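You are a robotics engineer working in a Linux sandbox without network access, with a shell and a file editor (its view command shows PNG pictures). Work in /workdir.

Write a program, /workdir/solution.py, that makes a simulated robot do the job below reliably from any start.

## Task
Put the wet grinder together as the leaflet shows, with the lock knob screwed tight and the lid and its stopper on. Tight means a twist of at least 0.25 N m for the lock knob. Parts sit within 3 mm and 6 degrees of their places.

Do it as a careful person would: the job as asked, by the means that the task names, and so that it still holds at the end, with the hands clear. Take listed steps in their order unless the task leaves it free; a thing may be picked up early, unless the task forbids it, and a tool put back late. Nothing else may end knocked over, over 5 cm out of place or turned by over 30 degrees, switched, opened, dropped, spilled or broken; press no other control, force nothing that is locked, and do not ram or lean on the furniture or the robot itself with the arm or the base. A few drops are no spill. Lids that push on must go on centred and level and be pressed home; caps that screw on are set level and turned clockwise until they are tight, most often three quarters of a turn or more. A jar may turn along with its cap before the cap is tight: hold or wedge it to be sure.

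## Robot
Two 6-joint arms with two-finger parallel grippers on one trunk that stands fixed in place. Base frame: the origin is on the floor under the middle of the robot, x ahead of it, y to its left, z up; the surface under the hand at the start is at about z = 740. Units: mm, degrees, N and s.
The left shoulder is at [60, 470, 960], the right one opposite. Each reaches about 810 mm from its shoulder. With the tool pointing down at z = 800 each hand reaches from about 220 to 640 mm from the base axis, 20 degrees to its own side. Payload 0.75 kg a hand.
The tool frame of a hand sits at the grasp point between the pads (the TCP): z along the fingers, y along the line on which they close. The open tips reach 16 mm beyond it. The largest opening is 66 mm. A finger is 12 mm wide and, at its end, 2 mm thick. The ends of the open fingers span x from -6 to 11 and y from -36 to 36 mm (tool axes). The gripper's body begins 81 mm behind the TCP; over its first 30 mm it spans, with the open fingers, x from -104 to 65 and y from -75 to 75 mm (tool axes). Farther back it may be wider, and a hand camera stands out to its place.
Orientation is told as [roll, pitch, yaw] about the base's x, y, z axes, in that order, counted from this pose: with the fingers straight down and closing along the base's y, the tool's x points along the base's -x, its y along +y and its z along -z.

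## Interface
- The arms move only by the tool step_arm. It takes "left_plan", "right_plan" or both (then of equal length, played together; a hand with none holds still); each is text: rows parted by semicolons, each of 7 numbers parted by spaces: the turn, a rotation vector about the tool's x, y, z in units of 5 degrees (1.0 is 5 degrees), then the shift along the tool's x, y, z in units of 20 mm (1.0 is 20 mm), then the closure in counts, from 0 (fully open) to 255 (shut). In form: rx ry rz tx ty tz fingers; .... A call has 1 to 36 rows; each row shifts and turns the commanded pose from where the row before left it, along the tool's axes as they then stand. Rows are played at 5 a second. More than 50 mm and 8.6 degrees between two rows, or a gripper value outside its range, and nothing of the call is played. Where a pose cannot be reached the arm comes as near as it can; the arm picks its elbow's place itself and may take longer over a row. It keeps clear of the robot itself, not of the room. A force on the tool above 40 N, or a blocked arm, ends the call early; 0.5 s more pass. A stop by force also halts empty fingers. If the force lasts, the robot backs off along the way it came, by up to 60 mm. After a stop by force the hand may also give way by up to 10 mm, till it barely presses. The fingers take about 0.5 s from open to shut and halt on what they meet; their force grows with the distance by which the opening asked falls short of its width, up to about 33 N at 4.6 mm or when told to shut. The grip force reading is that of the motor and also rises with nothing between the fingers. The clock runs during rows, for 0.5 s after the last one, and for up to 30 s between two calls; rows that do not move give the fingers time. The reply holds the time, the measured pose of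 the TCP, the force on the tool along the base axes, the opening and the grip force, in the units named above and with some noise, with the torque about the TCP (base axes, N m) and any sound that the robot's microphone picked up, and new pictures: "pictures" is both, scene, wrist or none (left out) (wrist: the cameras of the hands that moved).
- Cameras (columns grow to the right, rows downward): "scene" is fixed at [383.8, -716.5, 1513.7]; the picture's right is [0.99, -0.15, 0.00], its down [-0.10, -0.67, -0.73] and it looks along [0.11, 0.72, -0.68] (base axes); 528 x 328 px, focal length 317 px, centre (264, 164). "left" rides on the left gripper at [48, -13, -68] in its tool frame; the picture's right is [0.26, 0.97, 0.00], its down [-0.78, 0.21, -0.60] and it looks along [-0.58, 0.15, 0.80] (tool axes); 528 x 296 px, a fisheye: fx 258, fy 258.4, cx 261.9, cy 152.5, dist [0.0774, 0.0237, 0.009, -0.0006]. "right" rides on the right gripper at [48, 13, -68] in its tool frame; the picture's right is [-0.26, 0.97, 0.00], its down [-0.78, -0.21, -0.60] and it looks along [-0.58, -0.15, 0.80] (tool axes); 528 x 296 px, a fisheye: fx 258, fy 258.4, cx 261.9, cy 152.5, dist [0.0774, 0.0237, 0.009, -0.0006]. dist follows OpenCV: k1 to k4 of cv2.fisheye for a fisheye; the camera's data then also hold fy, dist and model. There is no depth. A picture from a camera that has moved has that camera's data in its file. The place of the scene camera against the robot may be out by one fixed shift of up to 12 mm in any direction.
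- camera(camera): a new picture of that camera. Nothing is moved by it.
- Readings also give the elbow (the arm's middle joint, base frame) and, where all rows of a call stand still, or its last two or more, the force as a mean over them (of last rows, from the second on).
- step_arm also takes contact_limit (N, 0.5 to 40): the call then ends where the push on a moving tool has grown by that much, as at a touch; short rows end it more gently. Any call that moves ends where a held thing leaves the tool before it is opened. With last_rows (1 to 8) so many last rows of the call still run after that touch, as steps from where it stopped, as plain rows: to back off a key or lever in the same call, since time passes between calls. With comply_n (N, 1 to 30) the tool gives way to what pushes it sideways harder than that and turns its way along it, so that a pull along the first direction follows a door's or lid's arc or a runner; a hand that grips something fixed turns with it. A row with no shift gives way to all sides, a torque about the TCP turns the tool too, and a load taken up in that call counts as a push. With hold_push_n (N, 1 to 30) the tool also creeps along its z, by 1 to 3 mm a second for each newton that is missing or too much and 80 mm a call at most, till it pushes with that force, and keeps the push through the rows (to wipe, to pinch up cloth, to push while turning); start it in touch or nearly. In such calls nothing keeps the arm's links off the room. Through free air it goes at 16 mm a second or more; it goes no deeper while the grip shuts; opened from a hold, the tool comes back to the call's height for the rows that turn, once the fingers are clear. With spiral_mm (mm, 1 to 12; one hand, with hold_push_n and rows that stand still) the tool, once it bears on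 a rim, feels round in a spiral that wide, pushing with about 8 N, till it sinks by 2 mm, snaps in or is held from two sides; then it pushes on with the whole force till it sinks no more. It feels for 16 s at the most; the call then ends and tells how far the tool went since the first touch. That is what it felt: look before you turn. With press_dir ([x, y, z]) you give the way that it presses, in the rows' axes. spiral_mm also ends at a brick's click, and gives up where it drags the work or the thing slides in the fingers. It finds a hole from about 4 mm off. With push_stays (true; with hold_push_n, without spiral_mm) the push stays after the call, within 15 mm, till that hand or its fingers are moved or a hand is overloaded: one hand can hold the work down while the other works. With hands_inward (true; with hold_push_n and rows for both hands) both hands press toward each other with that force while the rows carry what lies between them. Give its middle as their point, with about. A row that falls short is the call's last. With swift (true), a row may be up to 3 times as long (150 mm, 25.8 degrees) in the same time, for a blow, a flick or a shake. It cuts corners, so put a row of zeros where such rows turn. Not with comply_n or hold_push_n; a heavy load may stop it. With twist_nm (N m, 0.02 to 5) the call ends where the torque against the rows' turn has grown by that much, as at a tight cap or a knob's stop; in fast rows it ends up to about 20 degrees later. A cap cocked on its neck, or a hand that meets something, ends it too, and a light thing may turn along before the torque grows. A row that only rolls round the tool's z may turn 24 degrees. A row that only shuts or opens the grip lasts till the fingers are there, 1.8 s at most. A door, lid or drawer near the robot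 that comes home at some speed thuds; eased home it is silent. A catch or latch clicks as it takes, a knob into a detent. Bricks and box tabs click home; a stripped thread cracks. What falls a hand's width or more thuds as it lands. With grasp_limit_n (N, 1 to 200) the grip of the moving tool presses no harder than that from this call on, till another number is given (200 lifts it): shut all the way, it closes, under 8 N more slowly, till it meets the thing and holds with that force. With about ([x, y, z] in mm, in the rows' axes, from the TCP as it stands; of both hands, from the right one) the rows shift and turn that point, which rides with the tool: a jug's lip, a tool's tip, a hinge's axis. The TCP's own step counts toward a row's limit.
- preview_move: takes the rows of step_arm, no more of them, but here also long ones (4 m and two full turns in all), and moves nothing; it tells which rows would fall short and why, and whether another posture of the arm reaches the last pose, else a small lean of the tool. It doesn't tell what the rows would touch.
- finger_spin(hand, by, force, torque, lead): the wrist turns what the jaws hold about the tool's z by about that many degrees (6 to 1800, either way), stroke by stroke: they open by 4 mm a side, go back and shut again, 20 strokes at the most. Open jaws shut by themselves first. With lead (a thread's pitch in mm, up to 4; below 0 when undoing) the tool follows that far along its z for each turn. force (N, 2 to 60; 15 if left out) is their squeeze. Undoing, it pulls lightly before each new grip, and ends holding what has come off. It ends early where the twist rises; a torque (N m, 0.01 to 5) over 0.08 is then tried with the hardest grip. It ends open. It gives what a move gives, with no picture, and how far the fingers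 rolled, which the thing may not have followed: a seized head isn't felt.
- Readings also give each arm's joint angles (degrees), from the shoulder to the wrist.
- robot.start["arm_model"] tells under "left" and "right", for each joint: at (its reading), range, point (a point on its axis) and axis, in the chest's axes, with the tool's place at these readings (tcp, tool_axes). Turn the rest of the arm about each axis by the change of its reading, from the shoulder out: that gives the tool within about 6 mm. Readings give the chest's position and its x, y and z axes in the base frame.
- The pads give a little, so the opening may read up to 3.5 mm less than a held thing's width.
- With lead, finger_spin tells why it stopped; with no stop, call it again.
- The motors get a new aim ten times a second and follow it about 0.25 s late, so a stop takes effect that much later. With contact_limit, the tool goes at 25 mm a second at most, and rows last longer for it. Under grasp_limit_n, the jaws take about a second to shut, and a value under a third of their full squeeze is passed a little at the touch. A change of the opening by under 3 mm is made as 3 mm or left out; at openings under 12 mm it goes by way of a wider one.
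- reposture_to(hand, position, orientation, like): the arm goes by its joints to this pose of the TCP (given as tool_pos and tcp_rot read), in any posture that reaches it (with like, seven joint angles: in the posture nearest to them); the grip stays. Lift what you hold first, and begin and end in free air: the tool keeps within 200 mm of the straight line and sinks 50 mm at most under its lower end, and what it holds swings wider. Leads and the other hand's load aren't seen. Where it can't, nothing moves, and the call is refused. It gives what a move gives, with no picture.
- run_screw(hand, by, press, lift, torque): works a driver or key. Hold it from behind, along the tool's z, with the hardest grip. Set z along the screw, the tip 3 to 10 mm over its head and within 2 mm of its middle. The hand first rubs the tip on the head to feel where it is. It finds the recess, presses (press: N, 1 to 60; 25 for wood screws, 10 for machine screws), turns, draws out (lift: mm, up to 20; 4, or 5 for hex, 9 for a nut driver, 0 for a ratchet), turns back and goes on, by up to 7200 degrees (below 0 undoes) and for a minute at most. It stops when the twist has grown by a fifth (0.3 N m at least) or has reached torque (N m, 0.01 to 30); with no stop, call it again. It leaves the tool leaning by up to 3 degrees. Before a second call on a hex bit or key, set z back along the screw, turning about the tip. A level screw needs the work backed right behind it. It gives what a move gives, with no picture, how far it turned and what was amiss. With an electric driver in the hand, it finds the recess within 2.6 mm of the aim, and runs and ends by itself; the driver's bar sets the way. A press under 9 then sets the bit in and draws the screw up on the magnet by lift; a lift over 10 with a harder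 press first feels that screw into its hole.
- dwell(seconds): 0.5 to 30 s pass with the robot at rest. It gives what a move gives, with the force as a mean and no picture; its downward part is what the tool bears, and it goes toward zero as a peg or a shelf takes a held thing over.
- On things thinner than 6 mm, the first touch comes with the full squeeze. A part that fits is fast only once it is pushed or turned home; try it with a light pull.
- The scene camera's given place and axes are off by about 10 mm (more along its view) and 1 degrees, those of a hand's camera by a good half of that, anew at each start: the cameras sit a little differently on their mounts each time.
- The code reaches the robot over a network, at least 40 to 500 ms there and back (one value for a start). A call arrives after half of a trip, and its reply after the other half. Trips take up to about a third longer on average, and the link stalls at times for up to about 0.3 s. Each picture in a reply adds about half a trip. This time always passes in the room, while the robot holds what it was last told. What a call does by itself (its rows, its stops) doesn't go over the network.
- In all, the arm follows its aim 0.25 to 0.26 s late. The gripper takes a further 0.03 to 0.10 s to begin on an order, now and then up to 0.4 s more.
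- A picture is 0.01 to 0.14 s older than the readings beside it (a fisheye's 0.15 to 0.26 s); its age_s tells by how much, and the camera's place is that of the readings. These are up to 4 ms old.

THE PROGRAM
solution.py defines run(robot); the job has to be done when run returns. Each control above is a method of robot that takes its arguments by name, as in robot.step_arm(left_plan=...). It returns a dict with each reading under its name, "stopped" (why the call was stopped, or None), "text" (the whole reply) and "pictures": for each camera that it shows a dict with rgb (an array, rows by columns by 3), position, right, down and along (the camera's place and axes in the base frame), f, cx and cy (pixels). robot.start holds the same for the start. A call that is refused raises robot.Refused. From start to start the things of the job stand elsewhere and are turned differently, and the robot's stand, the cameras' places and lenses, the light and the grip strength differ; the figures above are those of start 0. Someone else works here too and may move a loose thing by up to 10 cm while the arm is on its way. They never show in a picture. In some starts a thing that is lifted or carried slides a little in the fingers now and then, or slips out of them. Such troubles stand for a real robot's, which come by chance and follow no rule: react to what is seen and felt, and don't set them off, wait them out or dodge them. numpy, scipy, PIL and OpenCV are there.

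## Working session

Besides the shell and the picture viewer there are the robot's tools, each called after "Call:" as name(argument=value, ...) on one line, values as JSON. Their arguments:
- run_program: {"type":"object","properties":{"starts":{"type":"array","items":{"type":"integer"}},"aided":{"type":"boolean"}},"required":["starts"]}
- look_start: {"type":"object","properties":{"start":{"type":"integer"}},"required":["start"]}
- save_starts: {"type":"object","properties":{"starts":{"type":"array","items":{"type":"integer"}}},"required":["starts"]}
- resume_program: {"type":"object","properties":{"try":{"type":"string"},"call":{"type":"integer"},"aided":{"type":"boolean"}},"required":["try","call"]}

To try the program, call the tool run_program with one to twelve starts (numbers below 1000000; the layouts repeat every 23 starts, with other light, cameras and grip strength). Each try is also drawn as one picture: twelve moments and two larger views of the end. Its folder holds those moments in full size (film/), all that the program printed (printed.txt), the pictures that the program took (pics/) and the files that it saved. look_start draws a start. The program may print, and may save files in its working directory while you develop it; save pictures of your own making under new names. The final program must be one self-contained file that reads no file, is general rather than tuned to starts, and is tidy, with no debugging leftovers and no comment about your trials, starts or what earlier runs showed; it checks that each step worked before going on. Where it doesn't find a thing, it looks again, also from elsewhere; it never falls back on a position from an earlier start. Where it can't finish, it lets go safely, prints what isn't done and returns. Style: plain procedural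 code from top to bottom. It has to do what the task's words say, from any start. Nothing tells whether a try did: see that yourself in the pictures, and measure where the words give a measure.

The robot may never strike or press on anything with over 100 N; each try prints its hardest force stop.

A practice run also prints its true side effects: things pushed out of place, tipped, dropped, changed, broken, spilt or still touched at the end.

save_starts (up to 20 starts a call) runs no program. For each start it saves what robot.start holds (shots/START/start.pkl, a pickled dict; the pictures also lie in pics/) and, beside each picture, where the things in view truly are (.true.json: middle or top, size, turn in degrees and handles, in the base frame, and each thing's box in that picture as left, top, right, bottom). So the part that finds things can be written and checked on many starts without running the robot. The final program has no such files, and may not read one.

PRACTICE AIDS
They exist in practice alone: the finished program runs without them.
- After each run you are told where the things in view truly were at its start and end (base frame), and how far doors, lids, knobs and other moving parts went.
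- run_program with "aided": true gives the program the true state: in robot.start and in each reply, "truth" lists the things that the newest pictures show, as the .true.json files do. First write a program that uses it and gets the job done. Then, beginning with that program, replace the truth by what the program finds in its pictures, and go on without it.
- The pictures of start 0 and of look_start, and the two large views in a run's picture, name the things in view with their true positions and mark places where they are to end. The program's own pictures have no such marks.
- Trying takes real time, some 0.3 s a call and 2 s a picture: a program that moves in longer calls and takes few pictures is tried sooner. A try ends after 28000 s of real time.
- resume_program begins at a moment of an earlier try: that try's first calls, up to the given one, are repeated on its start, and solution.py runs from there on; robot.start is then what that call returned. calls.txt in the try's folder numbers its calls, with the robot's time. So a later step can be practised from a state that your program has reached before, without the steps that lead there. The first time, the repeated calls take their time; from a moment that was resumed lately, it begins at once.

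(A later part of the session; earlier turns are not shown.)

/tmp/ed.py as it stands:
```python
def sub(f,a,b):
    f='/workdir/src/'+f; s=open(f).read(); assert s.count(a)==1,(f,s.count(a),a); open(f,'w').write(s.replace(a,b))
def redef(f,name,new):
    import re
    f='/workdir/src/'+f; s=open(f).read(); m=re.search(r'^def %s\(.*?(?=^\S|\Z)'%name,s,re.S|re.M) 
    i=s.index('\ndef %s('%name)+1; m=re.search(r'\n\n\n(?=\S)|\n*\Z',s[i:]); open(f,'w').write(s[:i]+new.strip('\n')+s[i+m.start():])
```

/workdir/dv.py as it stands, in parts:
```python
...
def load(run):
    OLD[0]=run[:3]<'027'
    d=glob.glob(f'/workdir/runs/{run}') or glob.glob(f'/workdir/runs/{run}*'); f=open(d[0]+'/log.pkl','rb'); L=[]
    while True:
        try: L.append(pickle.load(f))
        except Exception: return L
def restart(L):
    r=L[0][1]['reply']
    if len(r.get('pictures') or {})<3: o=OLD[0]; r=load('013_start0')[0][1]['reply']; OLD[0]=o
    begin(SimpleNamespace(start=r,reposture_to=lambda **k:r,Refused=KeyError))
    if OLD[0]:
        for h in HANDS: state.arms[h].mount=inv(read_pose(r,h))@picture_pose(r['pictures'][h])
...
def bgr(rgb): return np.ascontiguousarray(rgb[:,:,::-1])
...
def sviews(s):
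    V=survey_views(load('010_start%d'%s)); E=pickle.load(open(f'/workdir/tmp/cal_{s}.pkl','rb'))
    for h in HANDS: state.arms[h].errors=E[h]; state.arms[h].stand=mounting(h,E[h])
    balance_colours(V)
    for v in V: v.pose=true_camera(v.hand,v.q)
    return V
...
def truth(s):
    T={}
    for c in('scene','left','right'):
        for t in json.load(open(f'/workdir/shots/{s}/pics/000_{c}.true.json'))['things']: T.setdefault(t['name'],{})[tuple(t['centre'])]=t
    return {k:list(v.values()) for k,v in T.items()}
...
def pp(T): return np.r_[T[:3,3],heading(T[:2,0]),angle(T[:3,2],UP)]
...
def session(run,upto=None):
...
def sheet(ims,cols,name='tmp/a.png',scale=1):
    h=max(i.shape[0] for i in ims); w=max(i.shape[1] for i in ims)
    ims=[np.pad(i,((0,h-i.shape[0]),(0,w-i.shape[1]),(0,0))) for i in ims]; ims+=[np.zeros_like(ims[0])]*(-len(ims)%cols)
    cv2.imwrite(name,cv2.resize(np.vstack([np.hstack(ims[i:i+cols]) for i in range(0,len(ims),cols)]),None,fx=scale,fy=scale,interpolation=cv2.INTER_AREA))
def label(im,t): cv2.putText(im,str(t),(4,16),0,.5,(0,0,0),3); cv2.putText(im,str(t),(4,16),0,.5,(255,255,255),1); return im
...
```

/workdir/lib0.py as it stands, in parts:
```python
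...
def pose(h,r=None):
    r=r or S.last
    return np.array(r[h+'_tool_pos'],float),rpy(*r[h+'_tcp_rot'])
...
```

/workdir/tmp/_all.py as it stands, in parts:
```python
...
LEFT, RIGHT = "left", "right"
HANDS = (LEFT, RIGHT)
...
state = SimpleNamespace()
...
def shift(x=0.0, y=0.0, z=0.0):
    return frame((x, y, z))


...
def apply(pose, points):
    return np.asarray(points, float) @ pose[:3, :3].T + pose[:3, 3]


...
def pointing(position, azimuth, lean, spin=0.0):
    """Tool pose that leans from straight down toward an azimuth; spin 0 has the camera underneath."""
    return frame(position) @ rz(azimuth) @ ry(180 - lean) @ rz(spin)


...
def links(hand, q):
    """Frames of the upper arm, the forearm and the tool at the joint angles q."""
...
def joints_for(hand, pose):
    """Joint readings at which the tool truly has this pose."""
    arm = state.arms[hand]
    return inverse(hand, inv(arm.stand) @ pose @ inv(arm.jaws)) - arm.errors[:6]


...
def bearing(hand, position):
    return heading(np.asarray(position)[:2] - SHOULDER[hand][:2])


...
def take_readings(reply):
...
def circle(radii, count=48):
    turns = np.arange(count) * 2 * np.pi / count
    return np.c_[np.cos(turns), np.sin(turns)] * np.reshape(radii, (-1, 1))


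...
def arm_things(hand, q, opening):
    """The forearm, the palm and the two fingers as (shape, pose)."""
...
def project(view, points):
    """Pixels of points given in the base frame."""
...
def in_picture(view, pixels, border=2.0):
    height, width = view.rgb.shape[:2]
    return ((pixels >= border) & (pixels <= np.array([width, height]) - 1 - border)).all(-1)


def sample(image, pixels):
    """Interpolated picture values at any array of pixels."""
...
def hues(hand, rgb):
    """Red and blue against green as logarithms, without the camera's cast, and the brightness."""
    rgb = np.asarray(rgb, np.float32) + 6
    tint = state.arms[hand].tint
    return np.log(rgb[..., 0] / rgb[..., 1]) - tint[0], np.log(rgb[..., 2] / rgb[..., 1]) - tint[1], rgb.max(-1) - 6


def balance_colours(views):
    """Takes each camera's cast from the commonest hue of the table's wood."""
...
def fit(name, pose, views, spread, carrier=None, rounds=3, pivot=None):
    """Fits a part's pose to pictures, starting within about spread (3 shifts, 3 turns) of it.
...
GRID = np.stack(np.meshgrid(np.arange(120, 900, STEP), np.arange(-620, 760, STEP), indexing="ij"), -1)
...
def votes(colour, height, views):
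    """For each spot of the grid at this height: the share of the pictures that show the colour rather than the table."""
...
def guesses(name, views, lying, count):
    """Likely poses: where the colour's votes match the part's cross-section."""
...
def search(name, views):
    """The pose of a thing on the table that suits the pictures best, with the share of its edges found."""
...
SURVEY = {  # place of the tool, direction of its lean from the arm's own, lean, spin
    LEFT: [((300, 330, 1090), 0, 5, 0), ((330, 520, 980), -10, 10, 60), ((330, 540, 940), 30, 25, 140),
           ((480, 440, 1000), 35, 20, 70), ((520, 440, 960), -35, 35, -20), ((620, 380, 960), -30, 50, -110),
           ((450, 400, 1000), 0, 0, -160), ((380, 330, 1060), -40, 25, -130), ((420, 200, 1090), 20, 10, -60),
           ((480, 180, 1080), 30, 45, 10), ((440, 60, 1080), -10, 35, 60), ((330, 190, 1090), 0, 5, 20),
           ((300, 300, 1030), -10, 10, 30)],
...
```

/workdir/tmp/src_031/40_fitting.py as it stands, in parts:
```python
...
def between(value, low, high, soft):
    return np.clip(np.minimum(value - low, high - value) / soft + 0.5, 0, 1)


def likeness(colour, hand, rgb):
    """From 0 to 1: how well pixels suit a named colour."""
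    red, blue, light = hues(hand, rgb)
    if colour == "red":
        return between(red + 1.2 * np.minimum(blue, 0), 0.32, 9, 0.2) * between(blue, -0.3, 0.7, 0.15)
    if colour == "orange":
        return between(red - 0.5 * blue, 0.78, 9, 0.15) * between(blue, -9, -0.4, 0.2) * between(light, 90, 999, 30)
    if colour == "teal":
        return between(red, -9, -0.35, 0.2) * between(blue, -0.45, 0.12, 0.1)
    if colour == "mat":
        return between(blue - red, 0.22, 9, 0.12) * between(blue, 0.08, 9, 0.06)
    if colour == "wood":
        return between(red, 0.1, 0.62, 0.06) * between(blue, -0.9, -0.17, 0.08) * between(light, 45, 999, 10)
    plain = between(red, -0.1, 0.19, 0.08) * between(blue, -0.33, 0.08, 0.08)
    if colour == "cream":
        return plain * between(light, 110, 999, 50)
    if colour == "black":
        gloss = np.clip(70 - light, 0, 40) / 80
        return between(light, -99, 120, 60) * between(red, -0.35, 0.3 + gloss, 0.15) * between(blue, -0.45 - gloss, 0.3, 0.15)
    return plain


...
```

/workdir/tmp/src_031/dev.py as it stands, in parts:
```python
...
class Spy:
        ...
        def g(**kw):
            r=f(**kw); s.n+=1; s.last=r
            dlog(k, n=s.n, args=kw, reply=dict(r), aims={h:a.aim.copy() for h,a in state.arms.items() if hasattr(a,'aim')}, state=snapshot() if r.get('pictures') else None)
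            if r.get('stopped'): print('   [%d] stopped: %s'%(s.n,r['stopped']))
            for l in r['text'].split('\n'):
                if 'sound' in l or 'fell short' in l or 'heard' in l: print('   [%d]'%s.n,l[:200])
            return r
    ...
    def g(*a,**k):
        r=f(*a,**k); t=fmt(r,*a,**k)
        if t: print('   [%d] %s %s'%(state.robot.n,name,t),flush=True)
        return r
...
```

View /workdir/tmp/a.png

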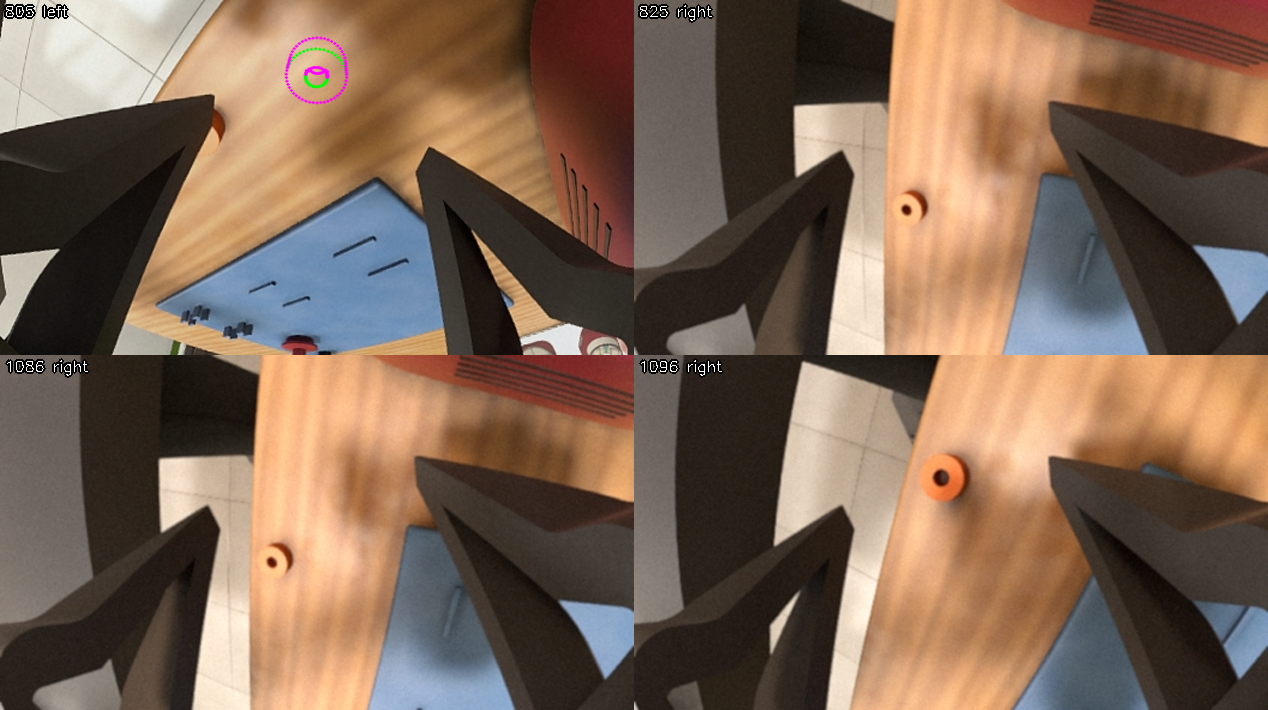

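View /workdir/runs/031_start41/film.png

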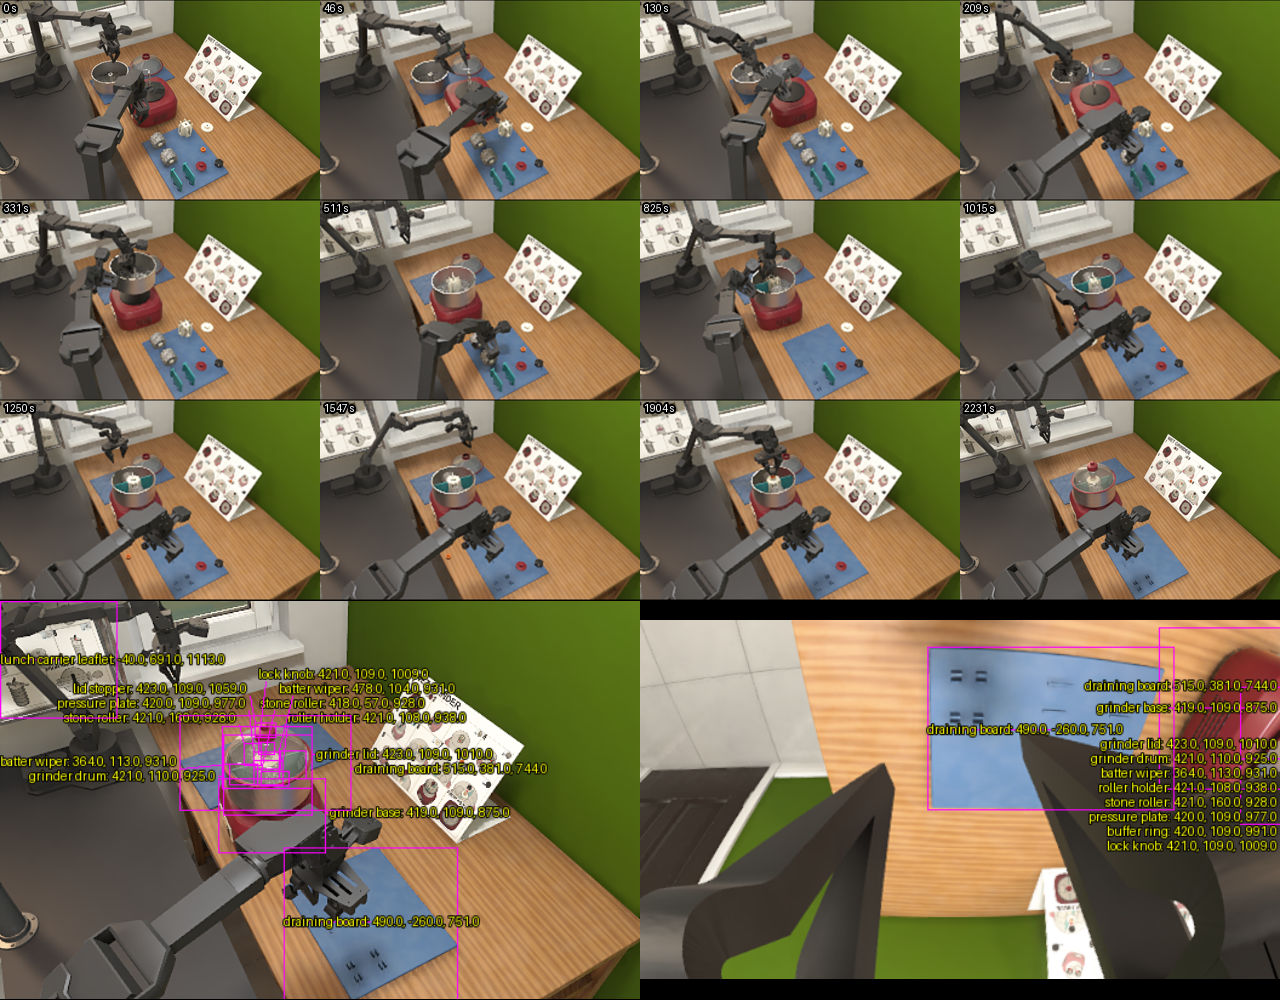

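```bash
cd /workdir && ls runs/031_start41/film; cat > /tmp/t1.py <<'E'
exec(open('/workdir/dv.py').read())
L,V=session('031_start41','none')
ims=[]
for v in V:
    if v.hand=='left' and v.pose[1,2]>0.15:
        print(v.n,v.pose[:3,3].round(),v.pose[:3,2].round(2)); ims.append(label(bgr(v.rgb).copy(),v.n))
sheet(ims[:12],3)
for n,k in L:
    if k.get('n')==1069: take_readings(k['reply'])
u,f,t=links(LEFT,state.arms[LEFT].q); print(f[:3,3],apply(f,(0,0,300)),t[:3,3])
E
OMP_NUM_THREADS=1 python3 /tmp/t1.py; python3 - <<'E'
import cv2
a=cv2.imread('/workdir/runs/031_start41/film/11_2231s.png'); print(a.shape); cv2.imwrite('/workdir/tmp/b.png',cv2.resize(a,None,fx=2.4,fy=2.4,interpolation=cv2.INTER_CUBIC))
E
```

```text
00_0s.png
01_46s.png
02_130s.png
03_209s.png
04_331s.png
05_511s.png
06_825s.png
07_1015s.png
08_1250s.png
09_1547s.png
10_1904s.png
11_2231s.png
16 [ 493.  395. 1048.] [-0.63  0.15 -0.76]
18 [ 364.  313. 1124.] [ 0.19  0.3  -0.94]
20 [ 386.  162. 1141.] [ 0.4   0.53 -0.74]
95 [362. 333. 906.] [ 0.27  0.79 -0.55]
97 [361. 332. 876.] [ 0.27  0.78 -0.56]
108 [364. 331. 905.] [ 0.26  0.79 -0.56]
877 [ 448.  299. 1022.] [-0.33  0.51 -0.8 ]
887 [ 630.  313. 1035.] [-0.15  0.45 -0.88]
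939 [ 300.  308. 1022.] [ 0.41  0.45 -0.8 ]
942 [ 463.  364. 1035.] [-0.38  0.29 -0.88]
949 [ 546.  303. 1023.] [ 0.27  0.52 -0.81]
952 [ 655.  353. 1042.] [-0.28  0.27 -0.92]
1003 [ 356.  279. 1022.] [ 0.13  0.59 -0.8 ]
1013 [ 605.  280. 1021.] [-0.02  0.58 -0.81]
1016 [ 666.  363. 1043.] [-0.34  0.19 -0.92]
1067 [ 448.  299. 1021.] [-0.33  0.51 -0.79]
1233 [ 435.   68. 1093.] [-0.24  0.55 -0.8 ]
1243 [ 436.   68. 1092.] [-0.24  0.55 -0.8 ]
1251 [ 436.   68. 1089.] [-0.24  0.55 -0.8 ]
1262 [ 437.   68. 1091.] [-0.25  0.55 -0.8 ]
1271 [ 436.   68. 1089.] [-0.24  0.55 -0.8 ]
1279 [ 437.   68. 1090.] [-0.25  0.55 -0.8 ]
1287 [ 436.   68. 1090.] [-0.25  0.55 -0.8 ]
1295 [ 436.   68. 1089.] [-0.25  0.55 -0.8 ]
1310 [589. 417. 933.] [ 0.71  0.43 -0.56]
1312 [588. 416. 906.] [ 0.72  0.43 -0.55]
1322 [586. 415. 933.] [ 0.71  0.43 -0.56]
[ 187.46  516.66 1234.08] [ 434.58  607.12 1090.04] [434.3 476.6 938.9]
(400, 640, 3)
```

View /workdir/tmp/a.png

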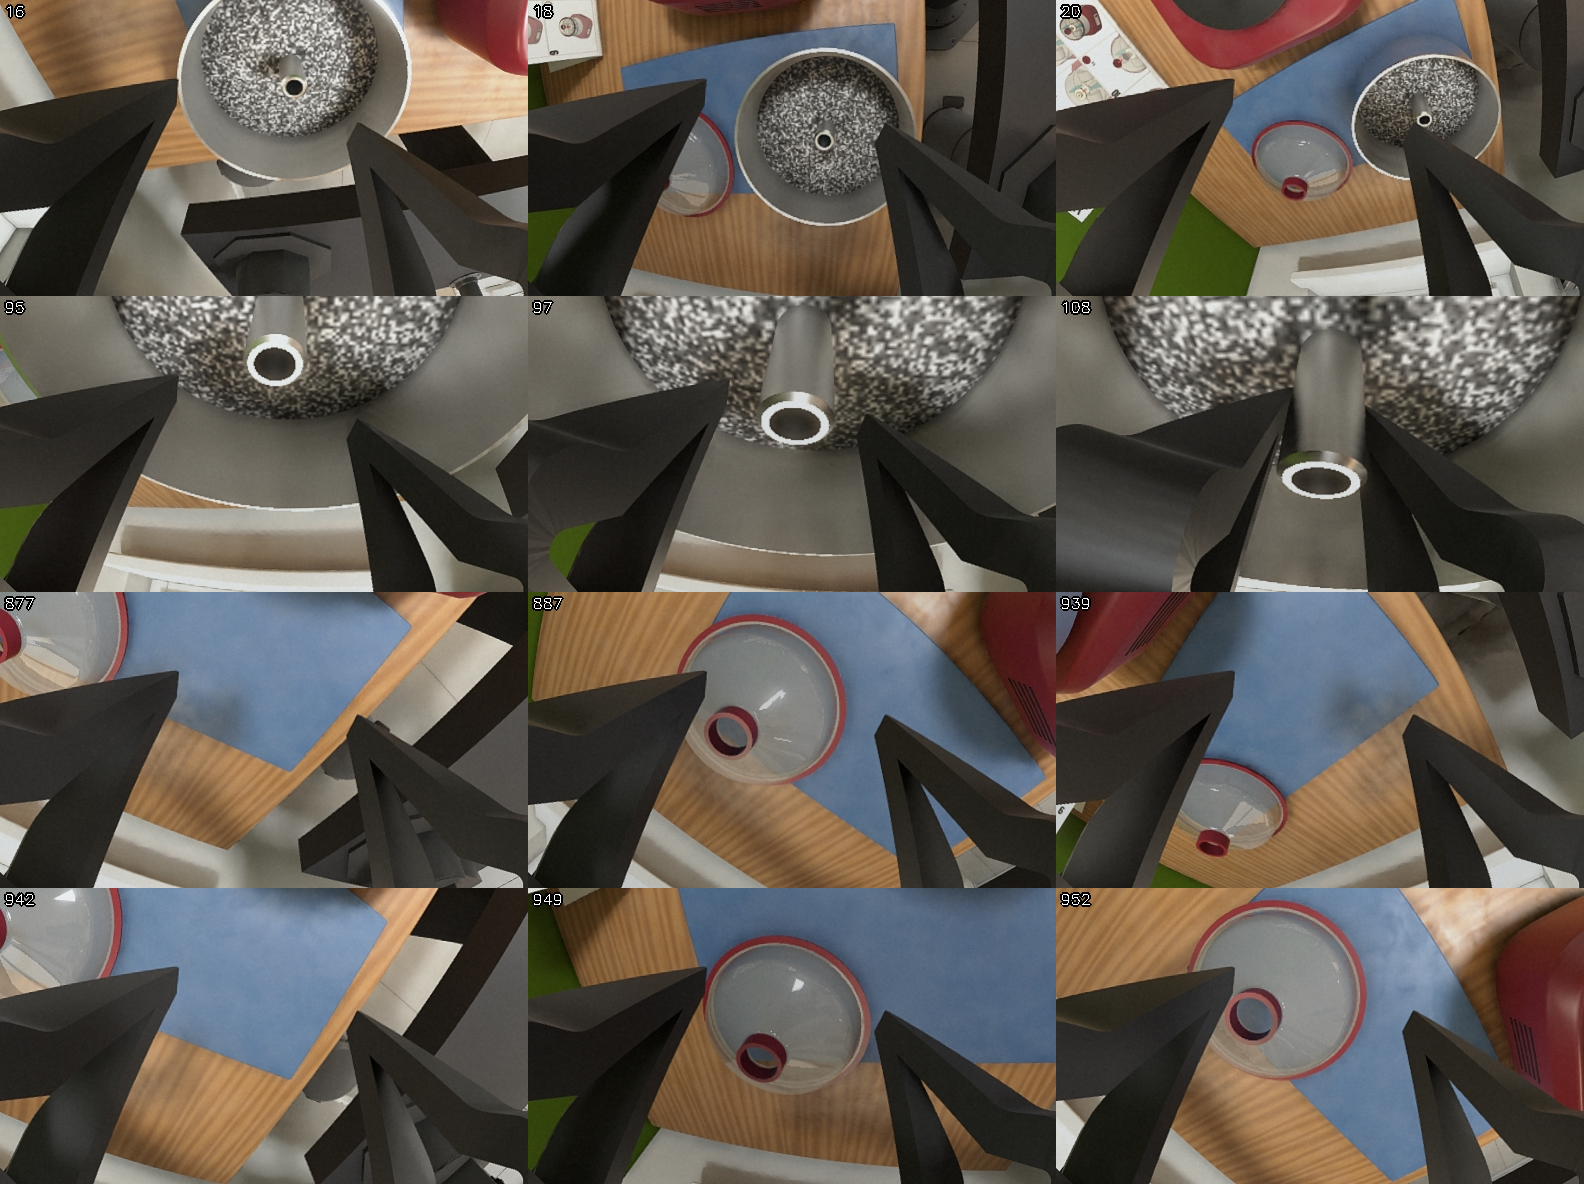

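View /workdir/tmp/b.png

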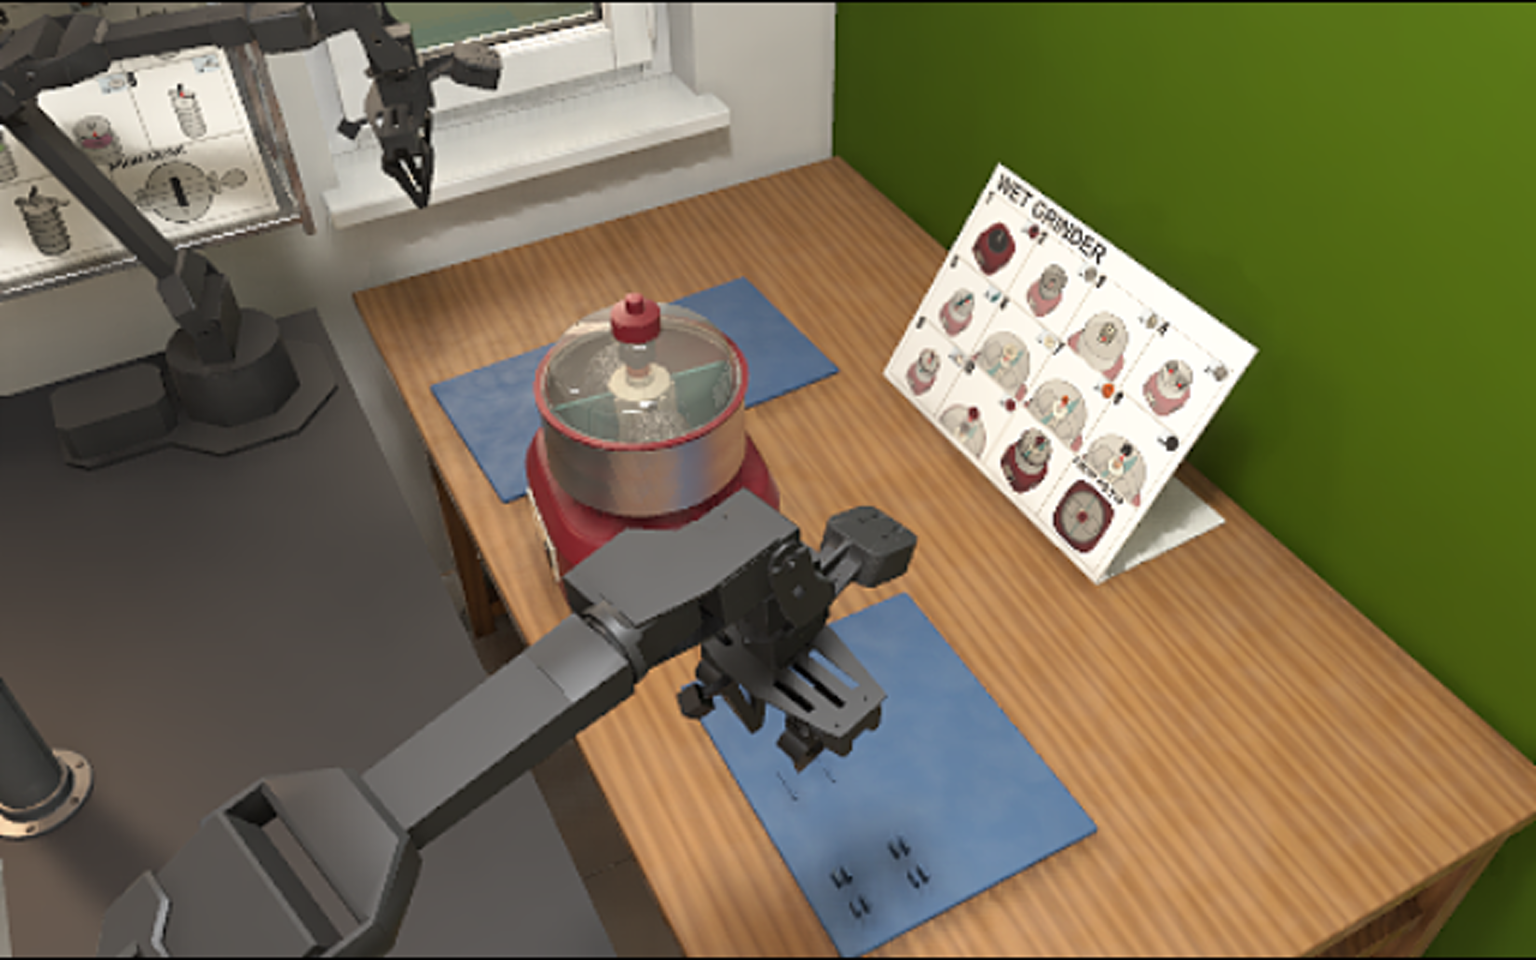

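```bash
cd /workdir && cat > /tmp/t1.py <<'E'
exec(open('/workdir/dv.py').read())
known=('grinder','roller','stone','batter','pressure','buffer','lid','lock','drain')
for s in range(24):
    try: T=truth(s)
    except Exception as e: print(s,e); continue
    print(s,[(n,t['centre'],t.get('size')) for n,v in T.items() for t in v if not n.startswith(known)], [t['centre'][:2] for t in T.get('grinder lid',[])],[t['centre'][:2] for t in T.get('grinder drum',[])])
restart(load('031_start41'))
for h in HANDS:
    o=[]
    for place,az,lean,spin in SURVEY[h]:
        q=joints_for(h,pointing(place,bearing(h,place)+az,lean,spin)); P=np.concatenate([apply(p,s.skin) for s,p in arm_things(h,q,66)]); i=np.abs(P[:,1]).argmax(); o.append(P[i].round().tolist())
    print(h,o)
E
OMP_NUM_THREADS=1 python3 /tmp/t1.py | cut -c1-330; grep -h "window\|leant" runs/0[23]*/printed.txt runs/0[23]*/calls.txt 2>/dev/null | sort | uniq -c | head
```

```text
0 [] [[645.0, 496.0]] [[390.0, 421.0]]
1 [] [[632.0, 380.0]] [[392.0, 411.0]]
2 [] [[597.0, 383.0]] [[318.0, 416.0]]
3 [] [[644.0, 400.0]] [[383.0, 507.0]]
4 [] [[646.0, 487.0]] [[366.0, 504.0]]
5 [] [[681.0, 541.0]] [[387.0, 413.0]]
6 [] [[635.0, 464.0]] [[325.0, 378.0]]
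7 [] [[633.0, 428.0]] [[394.0, 391.0]]
8 [] [[644.0, 428.0]] [[380.0, 515.0]]
9 [] [[637.0, 390.0]] [[367.0, 424.0]]
10 [] [[679.0, 484.0]] [[381.0, 450.0]]
11 [] [[649.0, 400.0]] [[379.0, 378.0]]
12 [] [[678.0, 459.0]] [[381.0, 407.0]]
13 [] [[698.0, 485.0]] [[371.0, 356.0]]
14 [] [[631.0, 497.0]] [[385.0, 459.0]]
15 [] [[646.0, 468.0]] [[368.0, 517.0]]
16 [] [[632.0, 353.0]] [[371.0, 434.0]]
17 [] [[634.0, 452.0]] [[392.0, 437.0]]
18 [] [[646.0, 450.0]] [[386.0, 393.0]]
19 [] [[644.0, 421.0]] [[375.0, 420.0]]
20 [] [[642.0, 434.0]] [[373.0, 425.0]]
21 [] [[599.0, 352.0]] [[365.0, 372.0]]
22 [] [[632.0, 376.0]] [[390.0, 379.0]]
23 [] [[645.0, 496.0]] [[390.0, 421.0]]
left [[24.0, 543.0, 1250.0], [310.0, 592.0, 1065.0], [287.0, 586.0, 1013.0], [119.0, 515.0, 1230.0], [415.0, 567.0, 1139.0], [572.0, 553.0, 998.0], [132.0, 503.0, 1221.0], [48.0, 532.0, 1294.0], [161.0, 448.0, 1228.0], [146.0, 463.0, 1252.0], [174.0, 418.0, 1209.0], [123.0, 469.0, 1243.0], [25.0, 546.0, 1232.0]]
right [[22.0, -545.0, 1231.0], [310.0, -592.0, 1045.0], [294.0, -551.0, 993.0], [131.0, -511.0, 1230.0], [420.0, -552.0, 1096.0], [222.0, -523.0, 1201.0], [151.0, -489.0, 1217.0], [67.0, -525.0, 1288.0], [221.0, -438.0, 1171.0], [213.0, -450.0, 1192.0], [128.0, -486.0, 1289.0], [92.0, -501.0, 1238.0], [132.0, -441.0, 1223.0]]
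```

```bash
cd /workdir && cat > /tmp/t1.py <<'E'
exec(open('/workdir/dv.py').read())
ims=[]
for s in range(22):
    if glob.glob('runs/012_start%d'%s): V=session('012_start%d'%s)[1][:26]; balance_colours(V)
    else: V=sviews(s)
    w=votes('wood',0,V); prof=np.mean(w[40:110]>0.2,0); ys=GRID[0,:,1]
    k=np.flatnonzero(prof>0.3)
    px=np.mean(w[:,60:300]>0.2,1); kx=np.flatnonzero(px>0.15)
    print(s,'y',ys[k[0]],ys[k[-1]],'x',GRID[kx[0],0,0],GRID[kx[-1],0,0],flush=True)
for run in sorted(glob.glob('runs/03[01]*')):
    L=load(run[5:]); restart(L); top={LEFT:[],RIGHT:[]}
    for n,k in L[1:]:
        if 'left_tool_pos' in k['reply']:
            take_readings(k['reply'])
            for h in HANDS:
                P=np.concatenate([apply(p,s.skin) for s,p in arm_things(h,state.arms[h].q,66)]); top[h].append((np.abs(P[:,1]).max(),k['n'],P[:,0].max()))
    print(run,{h:[(round(y),n) for y,n,_ in sorted(t)[::-1][:6:2]] for h,t in top.items()},[round(max(x for _,_,x in t)) for t in top.values()],flush=True)
E
OMP_NUM_THREADS=1 python3 /tmp/t1.py
```

```text
0 y -596.0 756.0 x 120.0 896.0
1 y -600.0 756.0 x 148.0 896.0
2 y -596.0 756.0 x 136.0 896.0
3 y -596.0 756.0 x 148.0 896.0
4 y -600.0 756.0 x 156.0 896.0
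5 y -548.0 756.0 x 136.0 896.0
6 y -596.0 756.0 x 140.0 896.0
7 y -600.0 756.0 x 152.0 896.0
8 y -600.0 756.0 x 144.0 896.0
9 y -604.0 756.0 x 124.0 896.0
10 y -600.0 756.0 x 124.0 896.0
11 y -600.0 756.0 x 156.0 896.0
12 y -600.0 756.0 x 228.0 896.0
13 y -600.0 756.0 x 124.0 896.0
14 y -596.0 756.0 x 124.0 896.0
15 y -556.0 756.0 x 152.0 896.0
16 y -600.0 744.0 x 160.0 896.0
17 y -552.0 756.0 x 148.0 896.0
18 y -600.0 756.0 x 144.0 896.0
19 y -604.0 752.0 x 160.0 896.0
20 y -604.0 756.0 x 148.0 896.0
21 y -592.0 756.0 x 148.0 896.0
runs/030_start22 {'left': [(699, 82), (699, 80), (621, 72)], 'right': [(791, 2), (621, 645), (621, 636)]} [719, 773]
runs/030_start34 {'left': [(590, 6), (586, 7), (565, 11)], 'right': [(607, 458), (606, 468), (606, 470)]} [647, 656]
runs/030_start36 {'left': [(706, 433), (705, 431), (591, 6)], 'right': [(591, 6), (553, 7), (551, 11)]} [681, 718]
runs/030_start38 {'left': [(669, 101), (669, 99), (593, 123)], 'right': [(757, 1), (591, 5), (578, 584)]} [735, 770]
runs/030_start39 {'left': [(592, 6), (586, 8), (565, 11)], 'right': [(618, 485), (618, 616), (618, 618)]} [716, 786]
runs/030_start44 {'left': [(591, 6), (586, 8), (566, 11)], 'right': [(616, 741), (616, 743), (615, 740)]} [646, 695]
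runs/031_start35 {'left': [(590, 6), (587, 8), (565, 11)], 'right': [(622, 528), (622, 529), (622, 518)]} [765, 725]
runs/031_start37 {'left': [(617, 99), (616, 97), (591, 5)], 'right': [(621, 481), (620, 494), (620, 495)]} [714, 795]
runs/031_start40 {'left': [(591, 6), (586, 8), (565, 12)], 'right': [(591, 6), (581, 536), (581, 547)]} [716, 758]
runs/031_start41 {'left': [(661, 1069), (660, 1070), (660, 1074)], 'right': [(614, 612), (614, 601), (614, 614)]} [731, 729]
runs/031_start42 {'left': [(591, 6), (586, 98), (586, 96)], 'right': [(628, 559), (628, 560), (627, 548)]} [743, 777]
runs/031_start43 {'left': [(591, 6), (586, 8), (564, 12)], 'right': [(784, 1), (629, 540), (629, 541)]} [730, 782]
```

```bash
cd /workdir && cat > /tmp/t1.py <<'E'
exec(open('/workdir/dv.py').read())
ims=[label(cv2.imread('shots/%d/pics/000_scene.png'%s)[:200,60:460].copy(),s) for s in (0,1,2,3,4,5,8,10,13,15,16,17,21,22,14,9)]
sheet(ims,4)
for run,ns in (('030_start22',(80,82,72)),('030_start36',(433,431)),('030_start38',(101,99)),('031_start41',(1069,))):
    L=load(run); restart(L)
    for n,k in L[1:]:
        if k.get('n') in ns and 'left_tool_pos' in k['reply']:
            take_readings(k['reply']); T=arm_things(LEFT,state.arms[LEFT].q,66)
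            print(run,k['n'],[apply(p,s.skin)[apply(p,s.skin)[:,1].argmax()].round().tolist() for s,p in T],[l for l in k['reply']['text'].split('\n') if 'leant' in l])
E
OMP_NUM_THREADS=1 python3 /tmp/t1.py; cat > /tmp/t2.py <<'E'
exec(open('/workdir/dv.py').read())
for run in sorted(glob.glob('runs/02[6-9]*')+glob.glob('runs/03*')):
    o=[(k['n'],l) for n,k in load(run[5:]) if 'text' in k['reply'] and 'n' in k for l in k['reply']['text'].split('\n') if 'leant' in l or 'thud' in l or 'struck' in l]
    if o: print(run,o[:8])
E
OMP_NUM_THREADS=1 python3 /tmp/t2.py | cut -c1-500
```

```text
030_start22 72 [[397.0, 619.0, 1135.0], [383.0, 621.0, 1116.0], [360.0, 499.0, 1017.0], [421.0, 565.0, 992.0]] []
030_start22 80 [[578.0, 699.0, 1080.0], [569.0, 695.0, 1052.0], [566.0, 551.0, 985.0], [624.0, 615.0, 949.0]] []
030_start22 82 [[579.0, 699.0, 1081.0], [570.0, 695.0, 1053.0], [566.0, 551.0, 986.0], [625.0, 615.0, 950.0]] []
030_start36 431 [[580.0, 705.0, 1092.0], [574.0, 700.0, 1064.0], [572.0, 555.0, 999.0], [634.0, 618.0, 966.0]] []
030_start36 433 [[580.0, 706.0, 1091.0], [574.0, 701.0, 1063.0], [573.0, 556.0, 998.0], [634.0, 618.0, 965.0]] []
030_start38 99 [[374.0, 636.0, 1203.0], [348.0, 669.0, 1104.0], [404.0, 623.0, 1076.0], [314.0, 634.0, 1082.0]] []
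030_start38 101 [[373.0, 636.0, 1204.0], [347.0, 669.0, 1105.0], [402.0, 623.0, 1078.0], [313.0, 634.0, 1083.0]] []
031_start41 1069 [[440.0, 661.0, 1092.0], [402.0, 656.0, 965.0], [391.0, 532.0, 990.0], [474.0, 565.0, 962.0]] ['the left forearm leant on something, up to 20 N']
runs/027_start30 [(1808, 'the left upper arm leant on something, up to 5 N'), (1809, 'the left upper arm leant on something, up to 5 N'), (1810, 'the left upper arm leant on something, up to 5 N'), (1811, 'the left upper arm leant on something, up to 5 N'), (1812, 'the left upper arm leant on something, up to 5 N'), (1813, 'the left upper arm leant on something, up to 5 N'), (1814, 'the left upper arm leant on something, up to 6 N'), (1815, 'the left upper arm leant on something, up to 5 N')]Traceback (most recent call last):
  File "/tmp/t2.py", line 3, in <module>
    o=[(k['n'],l) for n,k in load(run[5:]) if 'text' in k['reply'] and 'n' in k for l in k['reply']['text'].split('\n') if 'leant' in l or 'thud' in l or 'struck' in l]
                             ~~~~^^^^^^^^^
  File "<string>", line 11, in load
FileNotFoundError: [Errno 2] No such file or directory: '/workdir/runs/028_start32/log.pkl'
```

View /workdir/tmp/a.png

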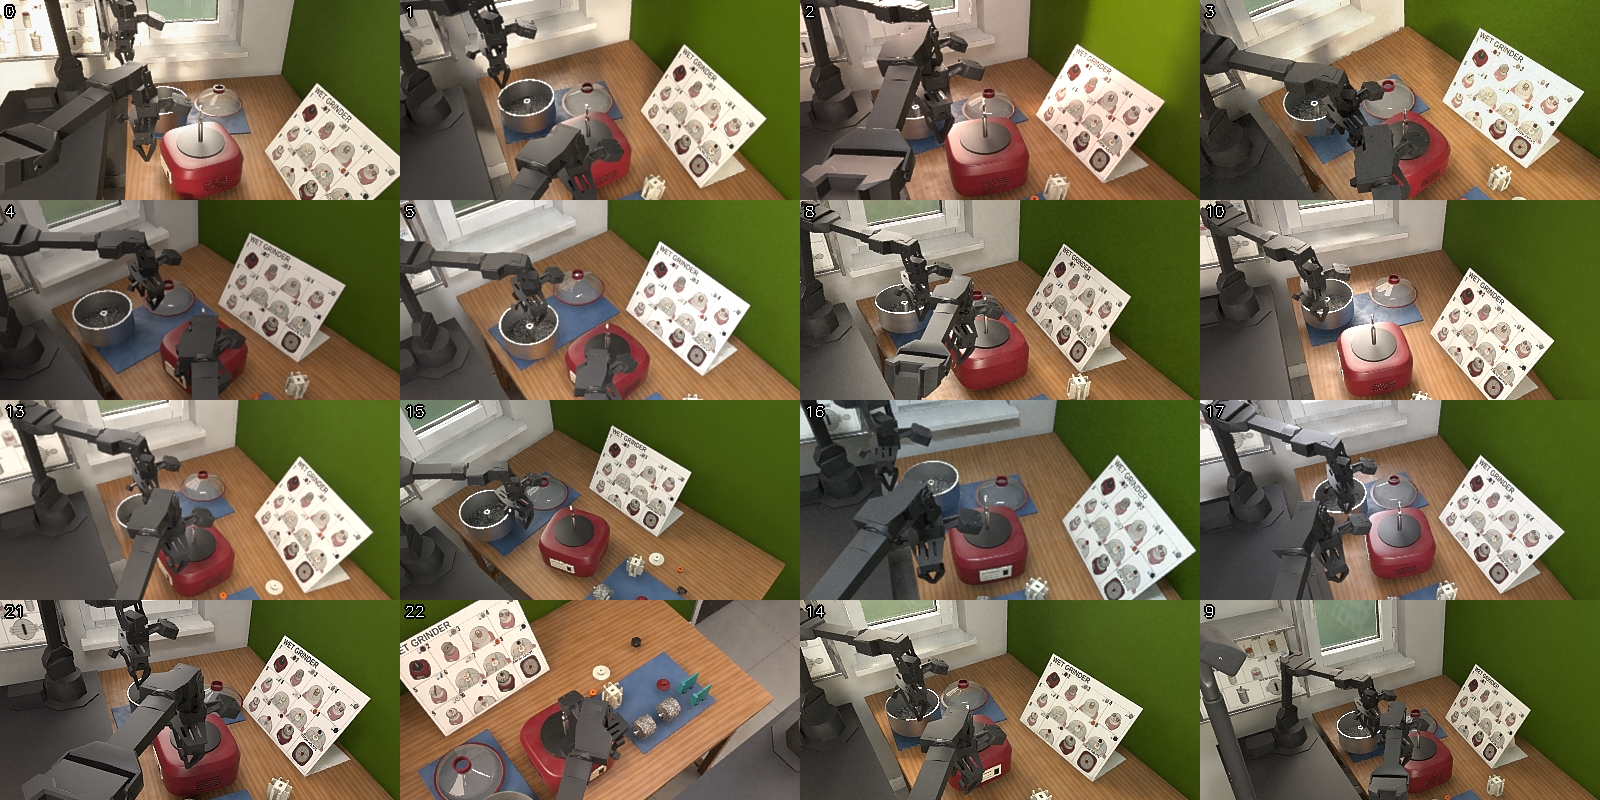

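```bash
cd /workdir && sed -i 's/^for run in sorted(.*/for run in [os.path.dirname(f) for f in sorted(glob.glob("runs\/029*\/log.pkl")+glob.glob("runs\/03*\/log.pkl"))]:/' /tmp/t2.py && OMP_NUM_THREADS=1 python3 /tmp/t2.py | cut -c1-400; cat > /tmp/t1.py <<'E'
exec(open('/workdir/dv.py').read())
L,V=session('031_start41','none'); P=shift(261.9,-136.2,740); ims=[]
print(state.arms[RIGHT].tint)
for v in V:
    if 805<v.n<=1104:
        c=project(v,P[:3,3]+(0,0,12))
        if in_picture(v,c,8) and sample(v.clear,c)>0.9:
            top=sample(v.rgb,project(v,apply(P,np.c_[circle(8,8),np.full(8,12)]))).mean(0); out=sample(v.rgb,project(v,apply(P,np.c_[circle(30,8),np.full(8,0)]))); out=np.median(out,0)
            state.poses={}
            print(v.n,v.hand,top.round(),np.round(hues(v.hand,top),2),out.round(),np.round(hues(v.hand,out),2),'%.2f'%fit('ring',P,[v],(1,1,1,.1,.1,0))[1])
            ims.append(label(cv2.resize(cv2.getRectSubPix(bgr(v.rgb),(80,80),tuple(map(float,c))),None,fx=2.5,fy=2.5),v.n))
sheet(ims,6)
E
OMP_NUM_THREADS=1 python3 /tmp/t1.py
```

```text
runs/031_start41 [(1069, 'the left forearm leant on something, up to 20 N'), (1070, 'the left forearm leant on something, up to 9 N'), (1071, 'the left forearm leant on something, up to 4 N')]
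[0.   0.04]
822 right [254. 158.  96.] [  0.46  -0.51 254.5 ] [214. 162. 123.] [  0.27  -0.3  214.  ] 0.26
825 right [254. 195. 135.] [  0.25  -0.39 253.88] [244. 184. 142.] [  0.27  -0.29 244.5 ] 0.26
835 right [248. 173. 111.] [  0.34  -0.46 247.5 ] [226. 164. 112.] [  0.31  -0.4  226.  ] 0.25
849 right [255. 195. 134.] [  0.26  -0.4  254.75] [246. 184. 136.] [  0.28  -0.33 246.5 ] 0.26
855 right [255. 202. 132.] [  0.23  -0.44 255.  ] [254. 190. 134.] [  0.27  -0.37 253.5 ] 0.25
896 right [254. 180. 116.] [  0.33  -0.46 254.25] [237. 170. 114.] [  0.32  -0.42 237.  ] 0.26
899 right [255. 189. 125.] [  0.29  -0.44 255.  ] [244. 178. 125.] [  0.31  -0.37 244.  ] 0.24
913 right [254. 197. 140.] [  0.24  -0.37 254.25] [248. 191. 152.] [  0.25  -0.26 248.  ] 0.20
920 right [255. 186. 127.] [  0.3   -0.41 255.  ] [230. 172. 123.] [  0.28  -0.36 230.5 ] 0.22
936 left [179. 135. 112.] [  0.32  -0.25 179.12] [190. 162. 144.] [  0.2   -0.18 189.5 ] 0.13
961 right [254. 180. 117.] [  0.33  -0.45 254.12] [241. 174. 118.] [  0.32  -0.41 241.  ] 0.25
964 right [254. 193. 131.] [  0.27  -0.41 254.5 ] [240. 176. 128.] [  0.3   -0.34 240.  ] 0.21
981 right [251. 175. 116.] [  0.35  -0.43 251.25] [230. 166. 118.] [  0.31  -0.37 229.5 ] 0.22
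984 right [245. 182. 130.] [  0.29  -0.36 244.75] [219. 174. 140.] [  0.22  -0.25 219.  ] 0.13
1022 right [255. 183. 116.] [  0.32  -0.47 254.62] [236. 168. 112.] [  0.33  -0.43 235.5 ] 0.27
1025 right [255. 182. 118.] [  0.32  -0.46 254.75] [238. 172. 117.] [  0.31  -0.4  238.  ] 0.25
1045 right [255. 184. 122.] [  0.31  -0.43 254.62] [240. 176. 123.] [  0.3   -0.38 239.5 ] 0.24
1048 right [255. 189. 130.] [  0.29  -0.4  255.  ] [240. 176. 131.] [  0.29  -0.32 239.5 ] 0.27
1083 right [255. 162. 101.] [  0.44  -0.48 254.75] [212. 159. 122.] [  0.28  -0.29 212.5 ] 0.26
1086 right [254. 203. 142.] [  0.22  -0.38 254.38] [252. 188. 148.] [  0.28  -0.27 252.5 ] 0.26
1090 right [227. 106.  43.] [  0.72  -0.87 226.62] [163. 112.  74.] [  0.36  -0.43 163.  ] 0.62
1093 right [225. 104.  44.] [  0.73  -0.84 224.75] [153. 102.  64.] [  0.38  -0.48 153.  ] 0.59
1096 right [248. 142.  80.] [  0.54  -0.58 248.5 ] [230. 172. 131.] [  0.28  -0.3  229.5 ] 0.39
1102 left [212. 126.  77.] [  0.55  -0.53 211.88] [196. 158. 124.] [  0.27  -0.3  196.5 ] 0.46
1104 left [189. 114.  77.] [  0.54  -0.43 189.25] [200. 158. 124.] [  0.28  -0.31 200.  ] 0.28
```

View /workdir/tmp/a.png

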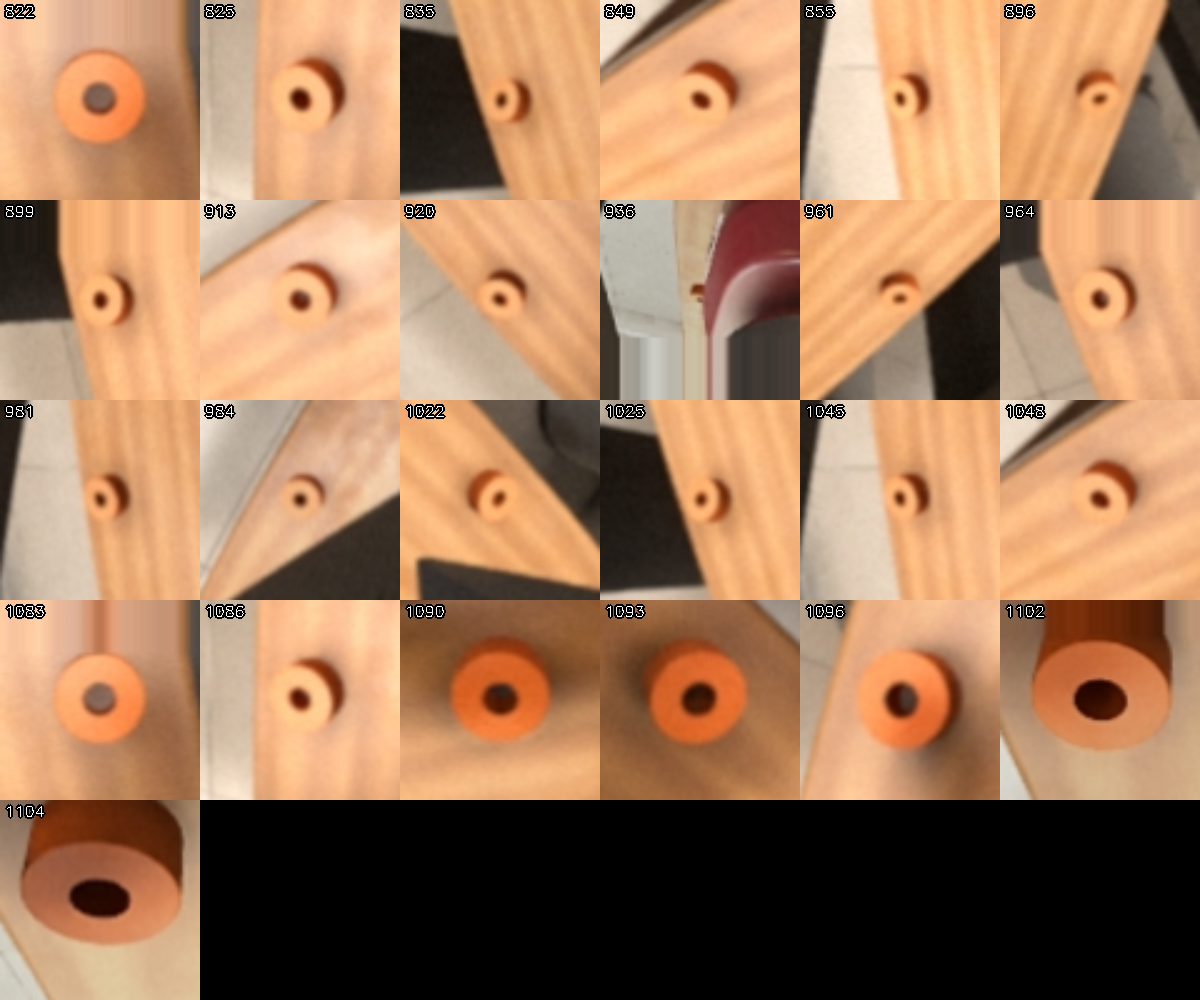

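```bash
cd /workdir && cat > /tmp/e1.py <<'E'
exec(open('/tmp/ed.py').read())
sub('40_fitting.py','''        return between(red - 0.5 * blue, 0.78, 9, 0.15) * between(blue, -9, -0.4, 0.2) * between(light, 90, 999, 30)
''','''        glare = 0.6 * between(light, 250, 999, 6) * between(blue, -9, -0.33, 0.1)
        return np.maximum(glare, between(red - 0.5 * blue, 0.78, 9, 0.15) * between(blue, -9, -0.4, 0.2) * between(light, 90, 999, 30))
''')
sub('40_fitting.py','between(blue, -0.9, -0.17, 0.08) * between(light, 45, 999, 10)','between(blue, -0.9, -0.17, 0.08) * between(light, 45, 250, 10)')
E
python3 /tmp/e1.py; cat > /tmp/t1.py <<'E'
exec(open('/workdir/dv.py').read())
L,V=session('031_start41','none')
for a,b in ((806,825),(826,887),(888,952),(953,1016),(1075,1086)):
    W=[v for v in V if a<=v.n<=b]; state.poses=dict(W[-1].poses); t0=time.time(); P,q=search('ring',W); print(a,b,len(W),pp(P),'%.2f %.0fs'%(q,time.time()-t0),[np.round(g[0][:2,3]) for g in guesses('ring',W,np.eye(4),3)])
E
OMP_NUM_THREADS=1 python3 /tmp/t1.py
```

```text
806 825 3 [ 262.08 -136.42  739.99   -0.      0.01] 0.42 2s [array([360., -64.]), array([ 260., -136.]), array([372., -64.])]
826 887 18 [ 262.2  -136.04  740.13   -0.      0.01] 0.37 4s [array([ 384., -540.]), array([ 264., -140.]), array([ 600., -376.])]
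888 952 18 [ 262.07 -136.47  740.22   -0.      0.01] 0.39 6s [array([ 264., -136.]), array([ 492., -452.]), array([ 464., -560.])]
953 1016 18 [ 413.03 -550.5   753.39   44.62   89.91] 0.08 4s [array([ 404., -560.]), array([ 408., -532.]), array([ 356., -560.])]
1075 1086 3 [ 262.02 -136.22  739.96    0.      0.  ] 0.42 2s [array([ 260., -140.]), array([668., -28.]), array([ 324., -240.])]
```

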